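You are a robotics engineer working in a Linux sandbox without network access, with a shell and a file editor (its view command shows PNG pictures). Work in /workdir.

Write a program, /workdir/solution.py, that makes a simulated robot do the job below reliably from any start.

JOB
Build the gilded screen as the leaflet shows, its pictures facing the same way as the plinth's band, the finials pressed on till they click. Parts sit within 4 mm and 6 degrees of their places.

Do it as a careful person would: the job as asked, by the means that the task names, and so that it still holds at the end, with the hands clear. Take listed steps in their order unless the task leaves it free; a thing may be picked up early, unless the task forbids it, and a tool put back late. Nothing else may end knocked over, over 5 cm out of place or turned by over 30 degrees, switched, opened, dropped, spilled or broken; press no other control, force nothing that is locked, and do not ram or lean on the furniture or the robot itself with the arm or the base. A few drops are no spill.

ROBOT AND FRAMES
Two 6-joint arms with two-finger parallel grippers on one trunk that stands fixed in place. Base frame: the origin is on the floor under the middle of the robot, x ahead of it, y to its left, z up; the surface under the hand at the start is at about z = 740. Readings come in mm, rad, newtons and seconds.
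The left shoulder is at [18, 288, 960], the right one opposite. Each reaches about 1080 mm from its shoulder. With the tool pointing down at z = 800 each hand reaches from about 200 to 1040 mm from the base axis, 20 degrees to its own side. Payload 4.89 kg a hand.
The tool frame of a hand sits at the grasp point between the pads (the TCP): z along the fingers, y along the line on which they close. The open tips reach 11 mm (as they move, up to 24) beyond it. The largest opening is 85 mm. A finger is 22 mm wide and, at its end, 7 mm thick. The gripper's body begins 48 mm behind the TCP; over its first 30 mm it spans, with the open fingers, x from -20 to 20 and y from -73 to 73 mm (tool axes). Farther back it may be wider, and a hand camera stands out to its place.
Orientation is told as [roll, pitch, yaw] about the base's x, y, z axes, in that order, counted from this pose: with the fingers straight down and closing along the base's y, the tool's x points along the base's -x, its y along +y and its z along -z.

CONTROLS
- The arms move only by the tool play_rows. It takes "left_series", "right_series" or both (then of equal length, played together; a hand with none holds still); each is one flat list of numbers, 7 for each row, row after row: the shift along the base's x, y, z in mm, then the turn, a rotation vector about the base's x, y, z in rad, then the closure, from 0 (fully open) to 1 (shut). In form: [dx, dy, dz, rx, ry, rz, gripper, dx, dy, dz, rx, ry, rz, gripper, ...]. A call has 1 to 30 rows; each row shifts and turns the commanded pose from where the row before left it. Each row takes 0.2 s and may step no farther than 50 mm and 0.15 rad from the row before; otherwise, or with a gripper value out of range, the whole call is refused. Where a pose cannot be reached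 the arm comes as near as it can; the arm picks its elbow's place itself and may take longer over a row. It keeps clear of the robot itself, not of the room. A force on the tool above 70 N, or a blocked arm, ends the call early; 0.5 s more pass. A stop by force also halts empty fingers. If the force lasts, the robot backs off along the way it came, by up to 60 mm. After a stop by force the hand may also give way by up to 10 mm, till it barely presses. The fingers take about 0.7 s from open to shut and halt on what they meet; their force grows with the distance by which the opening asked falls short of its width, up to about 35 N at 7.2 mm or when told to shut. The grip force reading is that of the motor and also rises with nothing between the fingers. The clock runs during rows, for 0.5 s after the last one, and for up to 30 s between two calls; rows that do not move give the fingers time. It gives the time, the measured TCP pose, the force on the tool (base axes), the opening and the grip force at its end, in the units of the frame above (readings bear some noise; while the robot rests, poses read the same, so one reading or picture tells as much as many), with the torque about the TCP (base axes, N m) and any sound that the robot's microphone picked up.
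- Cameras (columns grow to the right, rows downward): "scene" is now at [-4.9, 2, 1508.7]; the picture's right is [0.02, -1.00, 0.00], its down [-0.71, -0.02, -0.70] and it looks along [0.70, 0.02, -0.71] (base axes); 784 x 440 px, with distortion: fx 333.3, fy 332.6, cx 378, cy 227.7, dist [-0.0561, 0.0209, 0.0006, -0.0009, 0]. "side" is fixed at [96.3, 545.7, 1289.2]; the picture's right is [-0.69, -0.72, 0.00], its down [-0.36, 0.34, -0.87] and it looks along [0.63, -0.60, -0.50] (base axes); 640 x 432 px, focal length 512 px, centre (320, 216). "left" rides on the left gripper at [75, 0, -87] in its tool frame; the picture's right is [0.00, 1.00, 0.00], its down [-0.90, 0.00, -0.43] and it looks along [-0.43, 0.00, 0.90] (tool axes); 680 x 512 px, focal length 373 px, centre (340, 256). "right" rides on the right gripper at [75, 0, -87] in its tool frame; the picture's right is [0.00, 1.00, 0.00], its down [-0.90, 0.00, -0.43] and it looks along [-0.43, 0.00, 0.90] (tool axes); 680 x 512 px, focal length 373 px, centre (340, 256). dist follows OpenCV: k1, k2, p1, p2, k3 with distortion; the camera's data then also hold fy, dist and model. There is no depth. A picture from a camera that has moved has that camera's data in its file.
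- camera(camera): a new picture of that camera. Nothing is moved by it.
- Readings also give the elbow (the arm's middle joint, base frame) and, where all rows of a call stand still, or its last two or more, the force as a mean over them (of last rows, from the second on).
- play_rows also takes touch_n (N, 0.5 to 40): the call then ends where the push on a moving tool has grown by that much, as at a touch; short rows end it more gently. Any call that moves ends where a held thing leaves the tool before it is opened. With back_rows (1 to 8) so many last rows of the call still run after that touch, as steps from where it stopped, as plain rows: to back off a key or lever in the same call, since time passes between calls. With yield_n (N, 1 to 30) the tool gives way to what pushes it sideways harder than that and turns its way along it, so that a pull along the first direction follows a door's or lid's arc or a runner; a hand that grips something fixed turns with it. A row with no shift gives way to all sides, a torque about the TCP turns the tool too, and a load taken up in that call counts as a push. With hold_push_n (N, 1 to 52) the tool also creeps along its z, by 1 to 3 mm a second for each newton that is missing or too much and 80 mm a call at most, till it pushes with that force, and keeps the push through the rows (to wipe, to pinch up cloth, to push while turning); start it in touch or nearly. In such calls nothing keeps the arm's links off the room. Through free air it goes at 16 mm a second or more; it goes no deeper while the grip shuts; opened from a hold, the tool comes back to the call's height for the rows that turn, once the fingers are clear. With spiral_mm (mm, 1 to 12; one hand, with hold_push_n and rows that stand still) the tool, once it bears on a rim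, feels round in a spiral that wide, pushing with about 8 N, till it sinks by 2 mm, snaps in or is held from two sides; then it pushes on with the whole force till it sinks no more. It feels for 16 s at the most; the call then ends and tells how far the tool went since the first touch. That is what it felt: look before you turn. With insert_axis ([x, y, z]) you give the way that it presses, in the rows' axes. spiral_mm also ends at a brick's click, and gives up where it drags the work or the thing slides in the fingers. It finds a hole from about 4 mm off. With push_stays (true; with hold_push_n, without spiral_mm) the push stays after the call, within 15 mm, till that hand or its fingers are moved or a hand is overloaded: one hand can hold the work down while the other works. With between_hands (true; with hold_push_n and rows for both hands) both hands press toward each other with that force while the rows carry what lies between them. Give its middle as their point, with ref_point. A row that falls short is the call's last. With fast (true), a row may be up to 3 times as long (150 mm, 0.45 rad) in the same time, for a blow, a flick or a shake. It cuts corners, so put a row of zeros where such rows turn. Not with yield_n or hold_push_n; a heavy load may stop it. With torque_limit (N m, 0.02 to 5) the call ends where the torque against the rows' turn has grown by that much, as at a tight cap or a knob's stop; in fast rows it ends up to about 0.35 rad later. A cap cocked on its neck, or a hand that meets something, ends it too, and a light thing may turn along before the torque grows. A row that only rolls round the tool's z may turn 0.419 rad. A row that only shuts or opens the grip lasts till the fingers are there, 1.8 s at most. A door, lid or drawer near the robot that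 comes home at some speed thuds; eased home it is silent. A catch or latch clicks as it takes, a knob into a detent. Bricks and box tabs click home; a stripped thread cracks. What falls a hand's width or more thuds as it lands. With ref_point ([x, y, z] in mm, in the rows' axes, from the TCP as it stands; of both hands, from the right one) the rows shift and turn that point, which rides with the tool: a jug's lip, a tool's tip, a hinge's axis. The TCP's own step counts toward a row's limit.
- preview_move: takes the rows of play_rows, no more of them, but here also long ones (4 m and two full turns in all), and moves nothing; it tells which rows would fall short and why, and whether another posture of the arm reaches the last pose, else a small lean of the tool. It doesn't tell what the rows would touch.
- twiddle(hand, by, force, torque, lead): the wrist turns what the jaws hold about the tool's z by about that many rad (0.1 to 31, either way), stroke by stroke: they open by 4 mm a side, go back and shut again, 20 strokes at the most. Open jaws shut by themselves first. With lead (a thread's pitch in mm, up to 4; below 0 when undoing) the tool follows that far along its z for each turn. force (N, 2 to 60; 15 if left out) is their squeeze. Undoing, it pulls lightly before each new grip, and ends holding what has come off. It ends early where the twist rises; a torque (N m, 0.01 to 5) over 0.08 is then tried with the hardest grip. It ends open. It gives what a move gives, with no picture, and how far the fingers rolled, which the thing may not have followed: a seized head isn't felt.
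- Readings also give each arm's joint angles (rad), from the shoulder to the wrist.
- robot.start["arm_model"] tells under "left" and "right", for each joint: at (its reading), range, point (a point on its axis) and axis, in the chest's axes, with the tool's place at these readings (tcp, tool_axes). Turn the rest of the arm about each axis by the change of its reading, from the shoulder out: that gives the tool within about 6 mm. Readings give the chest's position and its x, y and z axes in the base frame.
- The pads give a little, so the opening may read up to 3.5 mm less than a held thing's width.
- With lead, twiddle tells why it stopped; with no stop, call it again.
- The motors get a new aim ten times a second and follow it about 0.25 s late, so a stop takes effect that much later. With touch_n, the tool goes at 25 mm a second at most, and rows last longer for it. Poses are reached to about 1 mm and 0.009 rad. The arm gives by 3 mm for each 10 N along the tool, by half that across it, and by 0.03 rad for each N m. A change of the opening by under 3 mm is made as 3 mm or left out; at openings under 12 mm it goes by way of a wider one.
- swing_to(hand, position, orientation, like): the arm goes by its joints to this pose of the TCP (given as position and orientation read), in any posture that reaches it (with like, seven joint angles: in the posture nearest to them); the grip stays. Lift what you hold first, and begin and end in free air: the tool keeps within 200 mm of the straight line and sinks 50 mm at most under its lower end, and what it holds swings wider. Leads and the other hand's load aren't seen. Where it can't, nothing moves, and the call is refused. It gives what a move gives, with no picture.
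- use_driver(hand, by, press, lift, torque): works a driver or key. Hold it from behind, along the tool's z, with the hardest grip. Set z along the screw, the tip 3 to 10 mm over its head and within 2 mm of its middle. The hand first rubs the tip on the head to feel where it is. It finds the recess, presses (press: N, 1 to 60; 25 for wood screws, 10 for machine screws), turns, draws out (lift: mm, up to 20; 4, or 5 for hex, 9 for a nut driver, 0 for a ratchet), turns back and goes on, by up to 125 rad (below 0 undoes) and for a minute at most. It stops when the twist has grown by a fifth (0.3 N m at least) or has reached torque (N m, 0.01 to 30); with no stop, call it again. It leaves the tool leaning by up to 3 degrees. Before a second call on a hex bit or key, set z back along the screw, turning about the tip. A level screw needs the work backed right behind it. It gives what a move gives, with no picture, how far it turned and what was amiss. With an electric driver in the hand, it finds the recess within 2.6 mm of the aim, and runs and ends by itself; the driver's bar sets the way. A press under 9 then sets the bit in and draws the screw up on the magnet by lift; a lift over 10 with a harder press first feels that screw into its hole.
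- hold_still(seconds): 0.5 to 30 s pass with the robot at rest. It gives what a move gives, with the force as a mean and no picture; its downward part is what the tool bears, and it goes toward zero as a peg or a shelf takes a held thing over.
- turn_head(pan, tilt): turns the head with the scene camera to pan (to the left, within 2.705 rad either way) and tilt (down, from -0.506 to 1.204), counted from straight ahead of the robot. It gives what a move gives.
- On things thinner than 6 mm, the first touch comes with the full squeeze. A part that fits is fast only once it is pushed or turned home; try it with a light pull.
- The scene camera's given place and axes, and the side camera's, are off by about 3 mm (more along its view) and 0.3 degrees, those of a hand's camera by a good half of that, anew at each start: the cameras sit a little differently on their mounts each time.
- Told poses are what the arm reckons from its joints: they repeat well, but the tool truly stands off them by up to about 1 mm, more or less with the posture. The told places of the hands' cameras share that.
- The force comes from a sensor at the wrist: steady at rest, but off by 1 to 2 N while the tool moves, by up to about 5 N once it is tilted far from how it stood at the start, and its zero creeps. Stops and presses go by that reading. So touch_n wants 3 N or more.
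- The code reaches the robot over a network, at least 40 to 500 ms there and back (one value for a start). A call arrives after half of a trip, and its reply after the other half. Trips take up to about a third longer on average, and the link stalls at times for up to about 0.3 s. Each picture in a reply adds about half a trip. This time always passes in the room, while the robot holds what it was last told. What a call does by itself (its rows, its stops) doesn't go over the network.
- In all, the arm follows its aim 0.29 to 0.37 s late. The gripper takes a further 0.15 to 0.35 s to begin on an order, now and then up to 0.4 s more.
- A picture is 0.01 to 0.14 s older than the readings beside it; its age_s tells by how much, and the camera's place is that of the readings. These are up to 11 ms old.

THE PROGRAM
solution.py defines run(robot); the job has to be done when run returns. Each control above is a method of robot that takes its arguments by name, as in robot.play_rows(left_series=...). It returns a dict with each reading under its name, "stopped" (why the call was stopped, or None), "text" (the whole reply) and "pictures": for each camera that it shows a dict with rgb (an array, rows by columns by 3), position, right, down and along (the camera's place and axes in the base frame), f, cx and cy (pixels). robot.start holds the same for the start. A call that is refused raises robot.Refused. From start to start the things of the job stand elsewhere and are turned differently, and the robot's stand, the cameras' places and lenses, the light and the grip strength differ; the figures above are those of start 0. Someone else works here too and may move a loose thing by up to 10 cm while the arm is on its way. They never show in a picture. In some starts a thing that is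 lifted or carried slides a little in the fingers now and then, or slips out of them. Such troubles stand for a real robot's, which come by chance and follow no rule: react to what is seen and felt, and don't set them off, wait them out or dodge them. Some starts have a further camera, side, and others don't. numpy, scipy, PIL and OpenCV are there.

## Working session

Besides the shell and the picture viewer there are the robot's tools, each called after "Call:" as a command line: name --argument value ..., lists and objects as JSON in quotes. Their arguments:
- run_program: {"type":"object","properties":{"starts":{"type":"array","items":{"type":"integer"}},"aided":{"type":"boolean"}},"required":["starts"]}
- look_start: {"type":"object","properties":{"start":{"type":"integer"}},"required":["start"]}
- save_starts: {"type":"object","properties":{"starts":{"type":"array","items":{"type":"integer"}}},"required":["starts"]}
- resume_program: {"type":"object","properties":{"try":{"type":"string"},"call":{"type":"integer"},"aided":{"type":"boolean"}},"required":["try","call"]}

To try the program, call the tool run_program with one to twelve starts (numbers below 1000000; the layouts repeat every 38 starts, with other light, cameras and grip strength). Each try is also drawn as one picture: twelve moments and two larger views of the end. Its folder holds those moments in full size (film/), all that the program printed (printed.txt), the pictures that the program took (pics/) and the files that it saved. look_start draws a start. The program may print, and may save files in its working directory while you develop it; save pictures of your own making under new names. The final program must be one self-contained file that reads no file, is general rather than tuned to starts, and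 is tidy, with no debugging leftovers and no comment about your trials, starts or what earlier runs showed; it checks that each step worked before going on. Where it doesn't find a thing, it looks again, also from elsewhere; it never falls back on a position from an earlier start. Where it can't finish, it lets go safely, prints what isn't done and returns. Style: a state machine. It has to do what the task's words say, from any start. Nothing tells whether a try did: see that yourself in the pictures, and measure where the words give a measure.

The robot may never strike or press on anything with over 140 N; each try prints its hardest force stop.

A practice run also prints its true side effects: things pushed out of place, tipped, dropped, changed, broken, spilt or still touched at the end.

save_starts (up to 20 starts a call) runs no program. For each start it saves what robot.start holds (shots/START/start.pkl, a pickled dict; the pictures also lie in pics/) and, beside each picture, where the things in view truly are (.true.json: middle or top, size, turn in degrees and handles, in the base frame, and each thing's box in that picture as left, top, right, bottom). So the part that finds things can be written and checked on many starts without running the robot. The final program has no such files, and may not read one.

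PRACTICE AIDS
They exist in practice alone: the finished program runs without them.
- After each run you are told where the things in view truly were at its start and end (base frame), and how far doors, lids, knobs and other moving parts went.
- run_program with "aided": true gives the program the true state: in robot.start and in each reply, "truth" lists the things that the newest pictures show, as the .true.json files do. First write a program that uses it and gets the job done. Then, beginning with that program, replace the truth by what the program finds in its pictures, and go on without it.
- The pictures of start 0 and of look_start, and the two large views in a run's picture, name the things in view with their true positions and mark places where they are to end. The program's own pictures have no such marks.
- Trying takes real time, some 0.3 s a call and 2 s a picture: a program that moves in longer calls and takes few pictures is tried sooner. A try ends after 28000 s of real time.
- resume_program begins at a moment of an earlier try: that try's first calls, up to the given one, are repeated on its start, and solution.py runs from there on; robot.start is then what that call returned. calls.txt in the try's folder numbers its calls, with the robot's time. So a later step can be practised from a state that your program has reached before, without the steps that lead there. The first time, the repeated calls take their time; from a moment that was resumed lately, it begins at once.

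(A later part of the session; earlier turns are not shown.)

```bash
cd /workdir && ls && wc -l src/* && cat src/g_scene.py
```

```text
build.py
cal005.npy
cases.py
dev.py
dv.py
e1.py
e2.py
e3.py
e4.py
e5.py
e6.py
ed1.py
ed2.py
ed3.py
ed4.py
ed5.py
ed6.py
ed7.py
lg.sh
lib0.py
mont.py
pics
pl005.npy
rp.py
runs
shots
sim.py
solution.py
solution_x.py
src
src_v1
src_v2
src_v3
src_v4
src_v5
src_v6
src_v7
src_v8
start0
sub.py
t1.py
t10.py
t11.py
t12.py
t13.py
t14.py
t15.py
t16.py
t17.py
t18.py
t19.py
t2.py
t20.py
t21.py
t22.py
t23.py
t24.py
t25.py
t26.py
t27.py
t28.py
t29.py
t3.py
t30.py
t31.py
t32.py
t33.py
t34.py
t35.py
t36.py
t37.py
t38.py
t39.py
t4.py
t40.py
t41.py
t42.py
t43.py
t44.py
t45.py
t46.py
t47.py
t48.py
t49.py
t5.py
t50.py
t51.py
t52.py
t53.py
t54.py
t55.py
t56.py
t57.py
t58.py
t59.py
t6.py
t60.py
t61.py
t62.py
t63.py
t64.py
t65.py
t66.py
t67.py
t68.py
t69.py
t7.py
t70.py
t71.py
t72.py
t73.py
t74.py
t75.py
t76.py
t77.py
t78.py
t79.py
t8.py
t80.py
t81.py
t82.py
t83.py
t84.py
t85.py
t86.py
t87.py
t88.py
t9.py
tr.sh
v
x1.py
x2.py
x3.py
x4.py
x5.py
    15 src/a_head.py
   154 src/b_geom.py
    94 src/c_shape.py
   116 src/d_arm.py
   268 src/d_parts.py
   233 src/e_view.py
   353 src/f_hand.py
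   459 src/g_scene.py
   254 src/h_plan.py
   483 src/j_job.py
   109 src/z_dev.py
  2538 total


# ------------------------------------------------------------------ finding things

def find_plinth(view):
    """Where a picture from afar most likely shows the plinth, and how well it matches there."""
    cells = np.array([650, 0, 740 - TABLE_TOP]) + lattice((X, 350, 5), (Y, 500, 5))
    cells = cells[view.sees(cells)]
    view.neutral = (0.08, 0.08, np.median(view.tint[..., 2]) + 0.2)
    share = np.mean([view.shows('dark', cells + shift) for shift in lattice((X, 25, 25), (Y, 25, 25))], 0)
    guesses = []
    for tile in tiles(cells[share > 0.4], 120):
        frames = [pose(tile.mean(0), yaw * Z) for yaw in np.arange(-1.56, 1.57, 0.06)]
        guesses.append(scan(PLINTH, frames, tile - tile.mean(0), [view], 3)[0][1])
    fits = [refine(PLINTH, guess, [view], [8, 8, 1, 1e-3, 1e-3, 0.05]) for guess in guesses]
    return max(fits, key=lambda fit: fit[1], default=(None, 0))


def inward(points, support):
    """How far points lie within the outline of an upright box, seen from above."""
    middle, half = support
    return (half - np.abs(points - middle[:3, 3]))[..., :2].min(-1)


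def tiles(points, size):
    """The points, sorted into squares."""
    _, labels = np.unique(np.floor(points[:, :2] / size), axis=0, return_inverse=True)
    return [points[labels.ravel() == label] for label in range(labels.max(initial=-1) + 1)]


def best_views(views, shape, frame, solids, most):
    """The views that show the most of a shape."""
    points = apply(frame, np.vstack([corners(shape.hull), shape.hull[0][0][:3, 3]]))
    middle = points.mean(0)
    worth = [view.sees(points, solids).mean() ** 2 / norm(middle - view.eye) for view in views]
    return [views[i] for i in np.argsort(worth)[::-1][:most] if worth[i] > 0.2 * max(worth)]


def paint_share(kind, frame, views, solids, unseen=1):
    """The share of a part's painted faces that the views show in the right paint, if they show any."""
    right = seen = 0
    for view, (paint, points, normal) in itertools.product(views, kind.paints):
        points = apply(frame, points)
        keep = view.sees(points, solids)
        if normal is not None:
            keep &= unit(view.eye - points) @ (frame[:3, :3] @ normal) > 0.2
        if keep.any():
            right, seen = right + view.shows(paint, points[keep]).sum(), seen + keep.sum()
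    return right / seen if seen else unseen


def motif_share(kind, frame, views, solids):
    """How far the views agree that a panel's motif lies as this pose has it, and not upside down."""
    right = seen = 0
    marks = [apply(about(frame, kind.centre, turn * frame[:3, 0]), kind.motif) for turn in (0, np.pi)]
    for view in views:
        plain, covered, bare = (sample(view.tint, view.project(points))[view.sees(points, solids)]
                                for points in [apply(frame, kind.paints[0][1])] + marks)
        if len(plain) > 5 and unit(frame[:3, 3] - view.eye) @ frame[:3, 0] > 0.3:
            covered, bare = (np.linalg.norm(tints - np.median(plain, 0), axis=1) > 0.25 for tints in (covered, bare))
            right, seen = right + covered.sum() + (~bare).sum(), seen + len(covered) + len(bare)
    return right / (seen + 4)


def right_way_up(kind, frame, views, solids):
    """The pose of a part; that of a picture panel is turned round if the views clearly show it so."""
    if not kind.motif:
        return frame
    turns = [about(frame @ side, kind.centre, quarters * QUARTER * frame[:3, 0])
             for side in (UPRIGHT, HALF_TURN) for quarters in range(4)]
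    shares = [motif_share(kind, turned, views, solids) for turned in turns]
    return turns[np.argmax(shares)] if max(shares) > max(shares[0] + 0.25, 0.65) else frame


def convincing(kind, quality, paint):
    """Whether edges and paint together show a part; a small one matches by chance more easily."""
    return paint > 0.15 and quality > 0.32 + 3 / kind.radius + 0.45 * max(0.7 - paint, 0)


def close_in(kind, shape, frame, views, solids, sigma, axes, steps):
    """Scans for a part round a pose with ever finer steps, up to twice sigma along and about the axes."""
    extent = 2 * np.array(sigma, float)
    levers, axes = kind.levers(frame, axes), axes[:3, :3].T
    for step in steps:
        shifts = lattice(*((axis, most, step) for axis, most in zip(axes, extent)))
        turns = [0 * X] + [side * size * axis for axis, lever, most in zip(axes, levers, extent[3:])
                           for size in np.arange(1, most * lever / step + 0.3) * step / lever for side in (-1, 1)]
        frames = [about(frame, kind.centre, turn) for turn in turns]
        found = scan(shape, frames, shifts, views, 0.6 * step, solids, pull=0.003)
        frame = max(found, key=lambda entry: entry[0] - 0.05 * norm(turn_between(frame, entry[1])))[1]
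        extent = np.minimum(extent, np.r_[[1.2 * step] * 3, 2.2 * step / levers])
    return frame


def polish(kind, shape, frame, views, solids, sigma, axes=UPRIGHT):
    """The best fit of a part within about twice sigma of a pose, and the share of its edges that match."""
    centre = apply(frame, kind.centre)
    step = 2.2 * np.mean([norm(view.eye - centre) / view.focal[0] for view in views])
    starts = [frame] + [close_in(kind, shape, frame, views, solids, sigma, axes, steps)
                        for steps in ((step, step), (2 * step, 1.5 * step, step))]
    fits = [refine(shape, start, views, sigma, solids, axes, kind.centre) for start in starts]
    return max(fits, key=lambda fit: fit[1] - 0.4 * norm(turn_between(frame, fit[0])[:2]))


def best_polish(kind, frame, views, solids, sigmas, axes):
    """Fits a part within narrower and wider bounds; a fit farther off has to match better."""
    fits = [polish(kind, kind.shape, frame, views, solids, sigma, axes) for sigma in sigmas]
    return max(fits, key=lambda fit: fit[1] - min(0.01 * kind.moved(frame, fit[0]), 0.08))


def fit_resting(part, views, solids, level, upright, may_lean=True):
    """Fits a part that rests somewhere; it is taken to lean only if that matches clearly better."""
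    kind, shape, frame = part.kind, part.shape, part.pose
    sigma, tilt = kind.sigma(frame, level, upright), kind.righting(frame)
    flat, quality = frame, -1
    if norm(tilt) < (0.5 if kind is FINIAL else 0.2):
        flat, quality = polish(kind, shape, about(frame, kind.centre, tilt), views, solids,
                               sigma * (1, 1, 1, 0.03, 0.03, 1))
    if may_lean:
        leaning, match = polish(kind, shape, frame, views, solids, sigma)
        if match > quality + 0.08:
            return kind.unrolled(leaning), match
    return kind.unrolled(flat), quality


def triangulate(rivals, views, solids, reach):
    """The rival that the last view shows best, and the views shifted by the few mm by which they miss it."""
    frame, _ = max((fit_resting(rival, views[-1:], solids, reach, 3) for rival in rivals), key=lambda fit: fit[1])
    part = Part(rivals[0].kind, frame, rivals[0].holder)
    frames = [fit_resting(part, [view], solids, 4, 4)[0] for view in views[:-1]] + [frame]
    centres = [apply(frame, part.kind.centre) for frame in frames]
    sights = [unit(centre - view.eye) for centre, view in zip(centres, views)]
    across = [np.eye(3) - np.outer(sight, sight) for sight in sights]
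    depth = (sum(sights[-1] @ flat @ (centre - centres[-1]) for flat, centre in zip(across, centres))
             / (sights[-1] @ sum(across) @ sights[-1] + 0.02))
    part, views = Part(part.kind, shifted(frames[-1], depth * sights[-1]), part.holder), list(map(copy.copy, views))
    for view, flat, centre in zip(views, across, centres):
        miss = flat @ (part.centre - centre)
        if norm(miss) < 6:
            view.camera = shifted(view.camera, miss)
    return part, views


def fit_each(part, views, solids, level, upright):
    """Fits a resting part; returns how well the worst view matches, and the pose as the last view has it."""
    frame, _ = fit_resting(part, views, solids, level, upright)
    frames, matches = zip(*(refine(part.shape, frame, [view], [0.7] * 3 + [1e-3] * 3, solids, reaches=(3, 2, 1.5))
                            for view in views))
    return min(matches), frames[-1]


def lies_farther_along(shape, frame, view, solids):
    """Whether a view shows a long part better elsewhere along its length, where its long edges match alike."""
    rival = scan(shape, [frame], lattice((frame[:3, 1], 110, 1)), [view], 0.8, solids)[0][1]
    here, there = (refine(shape, start, [view], [1] * 3 + [1e-3] * 3, solids)[1] for start in (frame, rival))
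    return apart(frame, rival) > 5 and there > here + 0.1


class Body:
    """A shape at a pose in a joint fit; sigma bounds how it may move about its pivot."""

    def __init__(self, shape, frame, blockers, sigma, pivot=None):
        self.shape, self.frame, self.blockers, self.sigma = shape, frame, blockers, sigma
        self.pivot = frame if pivot is None else pivot

    def moved(self, change):
        return self.pivot @ nudge(change) @ inverse(self.pivot) @ self.frame


def lock_on(view, bodies):
    """Shifts a camera across its view till the bodies' outlines lie on the picture's edges.

    Tells whether the picture shows enough of them for that; if not, the camera stays.
    A far shift has to match clearly better than a near one.
    """
    right, down = view.camera[:3, :2].T
    shifts, total = lattice((right, 27, 0.75), (down, 27, 0.75)), 0
    for body in bodies:
        points, normals = view.outline(body.shape, body.frame, body.blockers)
        total = total + view.score(apply(body.frame, points), normals, shifts, 0.6)
    total = total * np.interp(np.linalg.norm(shifts, axis=1), (9, 13), (1, 0.75))
    best = shifts[total.argmax()]
    locked = total.max() > total[np.linalg.norm(shifts - best, axis=1) > 3].max() + 15
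    if locked:
        view.camera = shifted(view.camera, -best)
    return locked


def fit_together(views, bodies):
    """Fits cameras and bodies to each other; returns the bodies' poses and how well each matches."""
    count = len(bodies)
    terms = [(view, body.shape, in_sight(view.eye, body.frame[:3, 3], body.shape.reach, body.blockers),
              lambda change, b=b, v=v: inverse(views[v].camera @ nudge(change[6 * (count + v):][:6]))
              @ bodies[b].moved(change[6 * b:][:6]))
             for b, body in enumerate(bodies) for v, view in enumerate(views)]
    sigma = [body.sigma for body in bodies] + [view.doubt for view in views]
    change, matches = adjust(terms, np.ravel(sigma), (3, 3, 2, 2, 1.5, 1.5))
    change, matches = change.reshape(-1, 6), matches.reshape(count, -1, 2).sum(1)
    for view, step in zip(views, change[count:]):
        view.camera = view.camera @ nudge(step)
    return [body.moved(step) for body, step in zip(bodies, change)], matches[:, 0] / (matches[:, 1] + 5)


class Part:
    """A loose part: where it was last seen, in what holder, and how well it matched."""

    def __init__(self, kind, frame, holder=(), quality=0.0):
        self.kind, self.pose, self.holder, self.quality = kind, frame, list(holder), quality

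    @property
    def shape(self):
        return self.kind.shape.within(self.holder)

    @property
    def hull(self):
        return placed(self.pose, self.kind.shape.hull)

    @property
    def centre(self):
        return apply(self.pose, self.kind.centre)

    def read_motif(self, views, solids):
        """Turns the part as its picture shows; one that stands turned is in no holder."""
        frame = right_way_up(self.kind, self.pose, views, solids)
        if frame is not self.pose:
            self.pose, self.holder = frame, []
            self.pose, self.quality = fit_resting(self, views, solids, 2, 2)


class Scene:
    """The jig with its slots, holders and leaflet, and the loose parts that are not in a hand."""

    def __init__(self, jig):
        self.jig, self.seen_from = jig, UPRIGHT
        self.steps = leaflet_steps()
        self.holders = []
        self.leaflet = placed(jig, [box((0, 110), (-330, 330), (0, 320), pose((135, 0, TABLE_TOP), 0.4 * Y))])
        self.parts = []

    def built(self, *kinds):
        """The filled slots, of these kinds or of all."""
        return [slot for step in self.steps for slot in step if slot.filled and (slot.kind in kinds or not kinds)]

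    def next_slots(self):
        """The empty slots of the first step that is not complete."""
        empty = ([slot for slot in step if not slot.filled] for step in self.steps)
        return next(filter(None, empty), [])

    def solids(self, *without, holders=True):
        """Boxes round all that stands on the board or the table, except for some parts or slots."""
        return (placed(self.jig, PLINTH.cores) + (self.holders if holders else [])
                + [solid for part in self.parts if part not in without for solid in part.hull]
                + [solid for slot in self.built() if slot not in without
                   for solid in placed(self.jig @ slot.seat, slot.kind.shape.hull)])

    def obstacles(self, *without):
        return self.solids(*without) + placed(self.jig, [BOARD, TABLE] + CLUTTER) + self.leaflet

    def ground(self, middle=(-40, 40, 0), reach=(260, 520)):
        """Points on which a part may rest: on the table, the board or the plinth."""
        flat = np.array(middle) * (1, 1, 0) + lattice((X, reach[0], 3), (Y, reach[1], 3))
        layers, free = [], np.ones(len(flat), bool)
        for height, support in ((0, PLINTH.hull[0]), (BOARD_TOP, BOARD), (TABLE_TOP, TABLE)):
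            layers.append(flat[free & (inward(flat, support) > -3)] + height * Z)
            free &= inward(flat, support) < 3
        points = apply(self.jig, np.vstack(layers))
        return points[distance_to(points + 20 * Z, self.leaflet) > -3]

    def heights(self, part):
        """How high the points of a part lie over the table, the board or the plinth."""
        points = apply(inverse(self.jig) @ part.pose, part.kind.shape.points)
        floor = np.full(len(points), TABLE_TOP)
        for height, support in ((BOARD_TOP, BOARD), (0, PLINTH.hull[0])):
            floor[inward(points, support) > 2] = height
        return points[:, 2] - floor

    def sunk(self, part):
        """How deep a part seems to reach into the table, the board or the plinth."""
        points = apply(inverse(self.jig) @ part.pose, part.kind.shape.points)
        return -distance_to(points, [TABLE, BOARD, PLINTH.hull[0]]).min()

    def settled(self, part):
        """The part's pose, cleared of the few mm by which it seems to float above or sink into its support."""
        heights = [height for height in self.heights(part) if abs(height) < 4]
        return part.pose if part.holder else raised(part.pose, -min(heights, default=0))

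    def free_spots(self):
        """Places on the board in front of the plinth, the freest first."""
        points = apply(self.jig, spots((-110, 0, BOARD_TOP), (X, 20, 20), (Y, 320, 40)))
        freedom = np.minimum(distance_to(points, self.solids()), 70) - 0.02 * np.abs(points[:, 1])
        return points[np.argsort(-freedom)]

    def find_jig(self, views):
        """Fits the plinth to pictures from nearby; tells whether they show it."""
        frames = [self.jig @ spin(Z, yaw) for yaw in np.arange(-4, 5) * 0.02]
        solids = self.solids()[len(PLINTH.cores):]
        frame = scan(PLINTH, frames, lattice((X, 24, 2), (Y, 24, 2)), views, 1.6, solids)[0][1]
        frame, quality = refine(PLINTH, frame, views, [3, 3, 3, 1e-4, 1e-4, 0.02], solids)
        if quality > 0.3:
            self.move_jig(frame)
            self.seen_from = UPRIGHT
        return quality > 0.3

    def move_jig(self, frame):
        """Notes the jig's pose; where the board has been pushed, what rests on it has gone along."""
        if apart(self.jig, frame) > 6:
            way = frame @ inverse(self.jig)
            for part in self.parts:
                if inward(apply(inverse(self.jig), part.centre), BOARD) > 0:
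                    part.pose = way @ part.pose
            self.holders = placed(way, self.holders)
        self.jig = frame

    def board_tint(self, views, default):
        """The colour in which these views show the bare board."""
        board = apply(self.jig, spots((-110, 0, BOARD_TOP), (X, 40, 10), (Y, 380, 10)))
        tints = [tint for view in views for tint in sample(view.tint, view.project(board))[view.sees(board)]]
        return np.median(tints, 0) if len(tints) > 50 else default

    def find_leaflet(self, views):
        frames = [self.jig @ pose((170, 0, TABLE_TOP + 7), yaw * Z) @ spin(Y, lean)
                  for yaw in np.arange(-5, 6) * 0.04 for lean in (0.42, 0.5, 0.58)]
        shifts = lattice((self.jig[:3, 0], 50, 5), (self.jig[:3, 1], 140, 4))
        frame = scan(LEAFLET, frames, shifts, views, 5, self.solids())[0][1]
        frame, quality = refine(LEAFLET, frame, views, [10, 10, 5, 0.01, 0.1, 0.05], reaches=(8, 6, 4, 3, 2))
        if quality > 0.35:
            self.leaflet = placed(frame, LEAFLET.hull)

    def keys(self, kind, rest, ground):
        """Where the telling point of a resting part may be; a fallen part may reach out over the board's edge."""
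        local = apply(inverse(self.jig), ground)
        if rest.holder:
            ground = ground[abs(local[:, 2] - BOARD_TOP) < 1]
        elif rest.fallen:
            ledge = (local[:, 2] < BOARD_TOP - 1) & (inward(local, BOARD) > -1.3 * kind.radius)
            ground = np.vstack([ground, ground[ledge] + (BOARD_TOP - TABLE_TOP) * Z])
        return ground + rest.key_height * Z

    def guesses(self, kind, rest, views, ground):
        """Rough poses wherever the views show the telling paint, the likeliest first."""
        solids = self.solids(holders=not rest.holder) + self.leaflet
        points = self.keys(kind, rest, ground)
        votes = np.array([view.shows(rest.paint, points) & view.sees(points) for view in views])
        points, votes = points[votes.any(0)], votes[:, votes.any(0)]
        seen = np.array([view.sees(points, solids) for view in views])
        points = points[(votes & seen).sum(0) > 0.35 * seen.sum(0)]
        shape = kind.shape.within(rest.holder)
        reach = np.hypot(*apply(rest.frame, corners(shape.hull))[:, :2].T).max()
        yaws = np.linspace(-np.pi, np.pi, int(reach * 0.8) + 1, endpoint=False)
        if rest.holder:
            # The holders stand square to the plinth.
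            yaws = turn_between(UPRIGHT, self.jig)[2] + np.arange(2 if kind.two_faced else 4) * QUARTER
        found = []
        for tile in tiles(points, 45):
            if len(tile) > 2:
                middle = tile.mean(0)
                frames = [pose(middle, yaw * Z) @ rest.frame for yaw in yaws]
                near = best_views(views, shape, frames[0], solids, 3)
                best = scan(shape, frames, tile - middle, near, 2.5, solids, 100)[:8]
                found += itertools.islice(((score, frame) for score, frame in best if score > 0.45
                                           and paint_share(kind, frame, near, solids, unseen=rest.fallen) >= 0.5), 2)
        return [frame for _, frame in sorted(found, key=lambda guess: -guess[0])]

    def missing(self, kind):
        return kind.count - len(self.built(kind)) - sum(part.kind is kind for part in self.parts)

    def search(self, kind, rests, views, ground):
        """Adds the missing parts of a kind, as far as the views show them resting in one of these ways."""
        wanted, fits = self.missing(kind), []
        for rest in rests:
            solids, tried = self.solids(holders=not rest.holder), []
            for frame in self.guesses(kind, rest, views, ground):
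                if len(tried) > 3 + 3 * wanted:
                    break
                part, near = Part(kind, frame, rest.holder), best_views(views, kind.shape, frame, solids, 4)
                if (any(view.sees(part.centre[None])[0] for view in near) and gaps(part.hull[:1], solids).min() > -8
                        and sum(norm(part.centre - other) < 12 for other in tried) < 2):
                    tried.append(part.centre)
                    part.pose, part.quality = fit_resting(part, near, solids, 2.5, 2, may_lean=not rest.holder)
                    part.read_motif(near, solids)
                    paint = paint_share(kind, part.pose, near, solids, unseen=rest.fallen)
                    if (paint > 0.45 and convincing(kind, part.quality - rest.doubt, paint)
                            and self.sunk(part) < (5 if rest.fallen else 12)):
                        rough = scan(part.shape, [part.pose], lattice(), near, 2, solids)[0][0]
                        fits.append((part.quality + rough + 0.5 * paint - rest.doubt, part))
        for _, part in sorted(fits, key=lambda fit: -fit[0]):
            if self.missing(kind) and gaps(part.hull[:1], self.solids(holders=not part.holder)).min() > -3.5:
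                self.parts.append(part)
                for holder in placed(part.pose, part.holder):
                    self.holders = [old for old in self.holders if gaps([old], [holder])[0] > -8] + [holder]

    def take_stock(self, views, ground, thorough=True):
        """Forgets parts that have gone; looks for the missing ones as they usually rest, if thorough also as fallen."""
        for part in list(self.parts):
            near = best_views(views, part.kind.shape, part.pose, self.solids(part), 3)
            if (len(near) > 1 and np.linalg.norm(ground - part.centre, axis=1).min() < part.kind.radius + 30
                    and not self.follow(part, near[::-1], 1.5, 1)):
                self.parts.remove(part)
        for kind in KINDS * 2:
            if self.missing(kind):
                self.search(kind, [rest for rest in kind.rests if thorough or not rest.fallen], views, ground)

    def follow(self, part, views, level, upright):
        """Fits a loose part anew, as the last view has it; tells whether each view shows it there."""
        kind = part.kind
        solids = [solid for solid in self.solids(part) if distance_to(part.centre[None], [solid])[0] > 0]
        rivals = [Part(kind, frame, part.holder) for frame in kind.lookalikes(part.pose)]
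        fits = [fit_each(rival, views, solids, level, upright) for rival in rivals]
        if max(quality for quality, _ in fits) < 0.55:
            fits.append(fit_each(*triangulate(rivals, views, solids, 2 + 2 * level), solids, 1.2, 1.2))
        fits = [(quality, paint_share(kind, frame, views, solids), frame) for quality, frame in fits]
        part.quality, paint, frame = max(fits, key=lambda fit: fit[0] + 0.5 * fit[1])
        built = [solid for slot in self.built(kind) for solid in placed(self.jig @ slot.seat, kind.shape.hull)]
        if (not convincing(kind, part.quality + 0.04, paint) or distance_to(apply(frame, [kind.centre]), built) < 0
                or kind is BEAM and lies_farther_along(kind.shape, frame, views[-1], solids)):
            return False
        part.pose = frame
        part.read_motif(views, solids)
        return True

    def measure(self, views, slot, frame, sigmas, tool=None):
        """Fits the cameras, the screen's frame and one part near its slot together.

        The part is in the fingers if the pose of a tool is given. All is then taken to be where the
        first view shows it; where that one doesn't show the screen, it goes by what its camera last
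        saw. Returns the part's pose, the pose that its anchors leave for it, and the share of its
        edges that match.
        """
        kind, told = slot.kind, views[0].camera
        others = [other for other in self.built(POST, BEAM) if other is not slot]
        hull, solids = placed(frame, kind.shape.hull), self.solids(slot)
        bodies = [Body(PLINTH, self.jig, solids[len(PLINTH.cores):] + hull, [1e-4] * 6)]
        bodies += [Body(other.kind.shape, self.jig @ other.seat, self.solids(slot, other) + hull,
                        [0.5, 0.5, 0.2, 0.003, 0.003, 2 / other.kind.shape.hull[0][1][1] ** 2]) for other in others]
        for view in views[1:]:
            before = view.eye
            if not lock_on(view, bodies):
                views = views[:1]
            elif norm(view.eye - before) > 7:
                views[0].camera, self.seen_from = shifted(told, view.eye - before), UPRIGHT
        if lock_on(views[0], bodies):
            self.seen_from = told
        elif apart(told, self.seen_from) < 100:
            views[0].doubt = 0.15 * views[0].doubt
        fit_together(views, bodies)
        frame, axes = (frame, UPRIGHT) if tool is None else (views[0].camera @ inverse(told) @ frame, tool)
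        frame, _ = best_polish(kind, frame, views, solids, sigmas, axes)
        bodies.append(Body(kind.shape, frame, solids, sigmas[0], pose(apply(frame, kind.centre), axes[:3, :3])))
        frames, quality = fit_together(views, bodies)
        joint = apply(self.jig, slot.joint)
        offsets = [apply(frames[1 + others.index(other)] @ inverse(self.jig @ other.seat), joint) - joint
                   for other in slot.anchors]
        seat = shifted(self.jig @ slot.seat, np.mean(offsets or [0 * X], 0) * (1, 1, 0))
        drift = told @ inverse(views[0].camera)
        level = pose(apply(drift, joint), turn_between(UPRIGHT, drift) * Z) @ pose(-joint)
        self.move_jig(raised(level @ self.jig, -level[2, 3]))
        for view in views:
            view.camera = level @ view.camera
        return level @ frames[-1], level @ seat, quality[-1]
```

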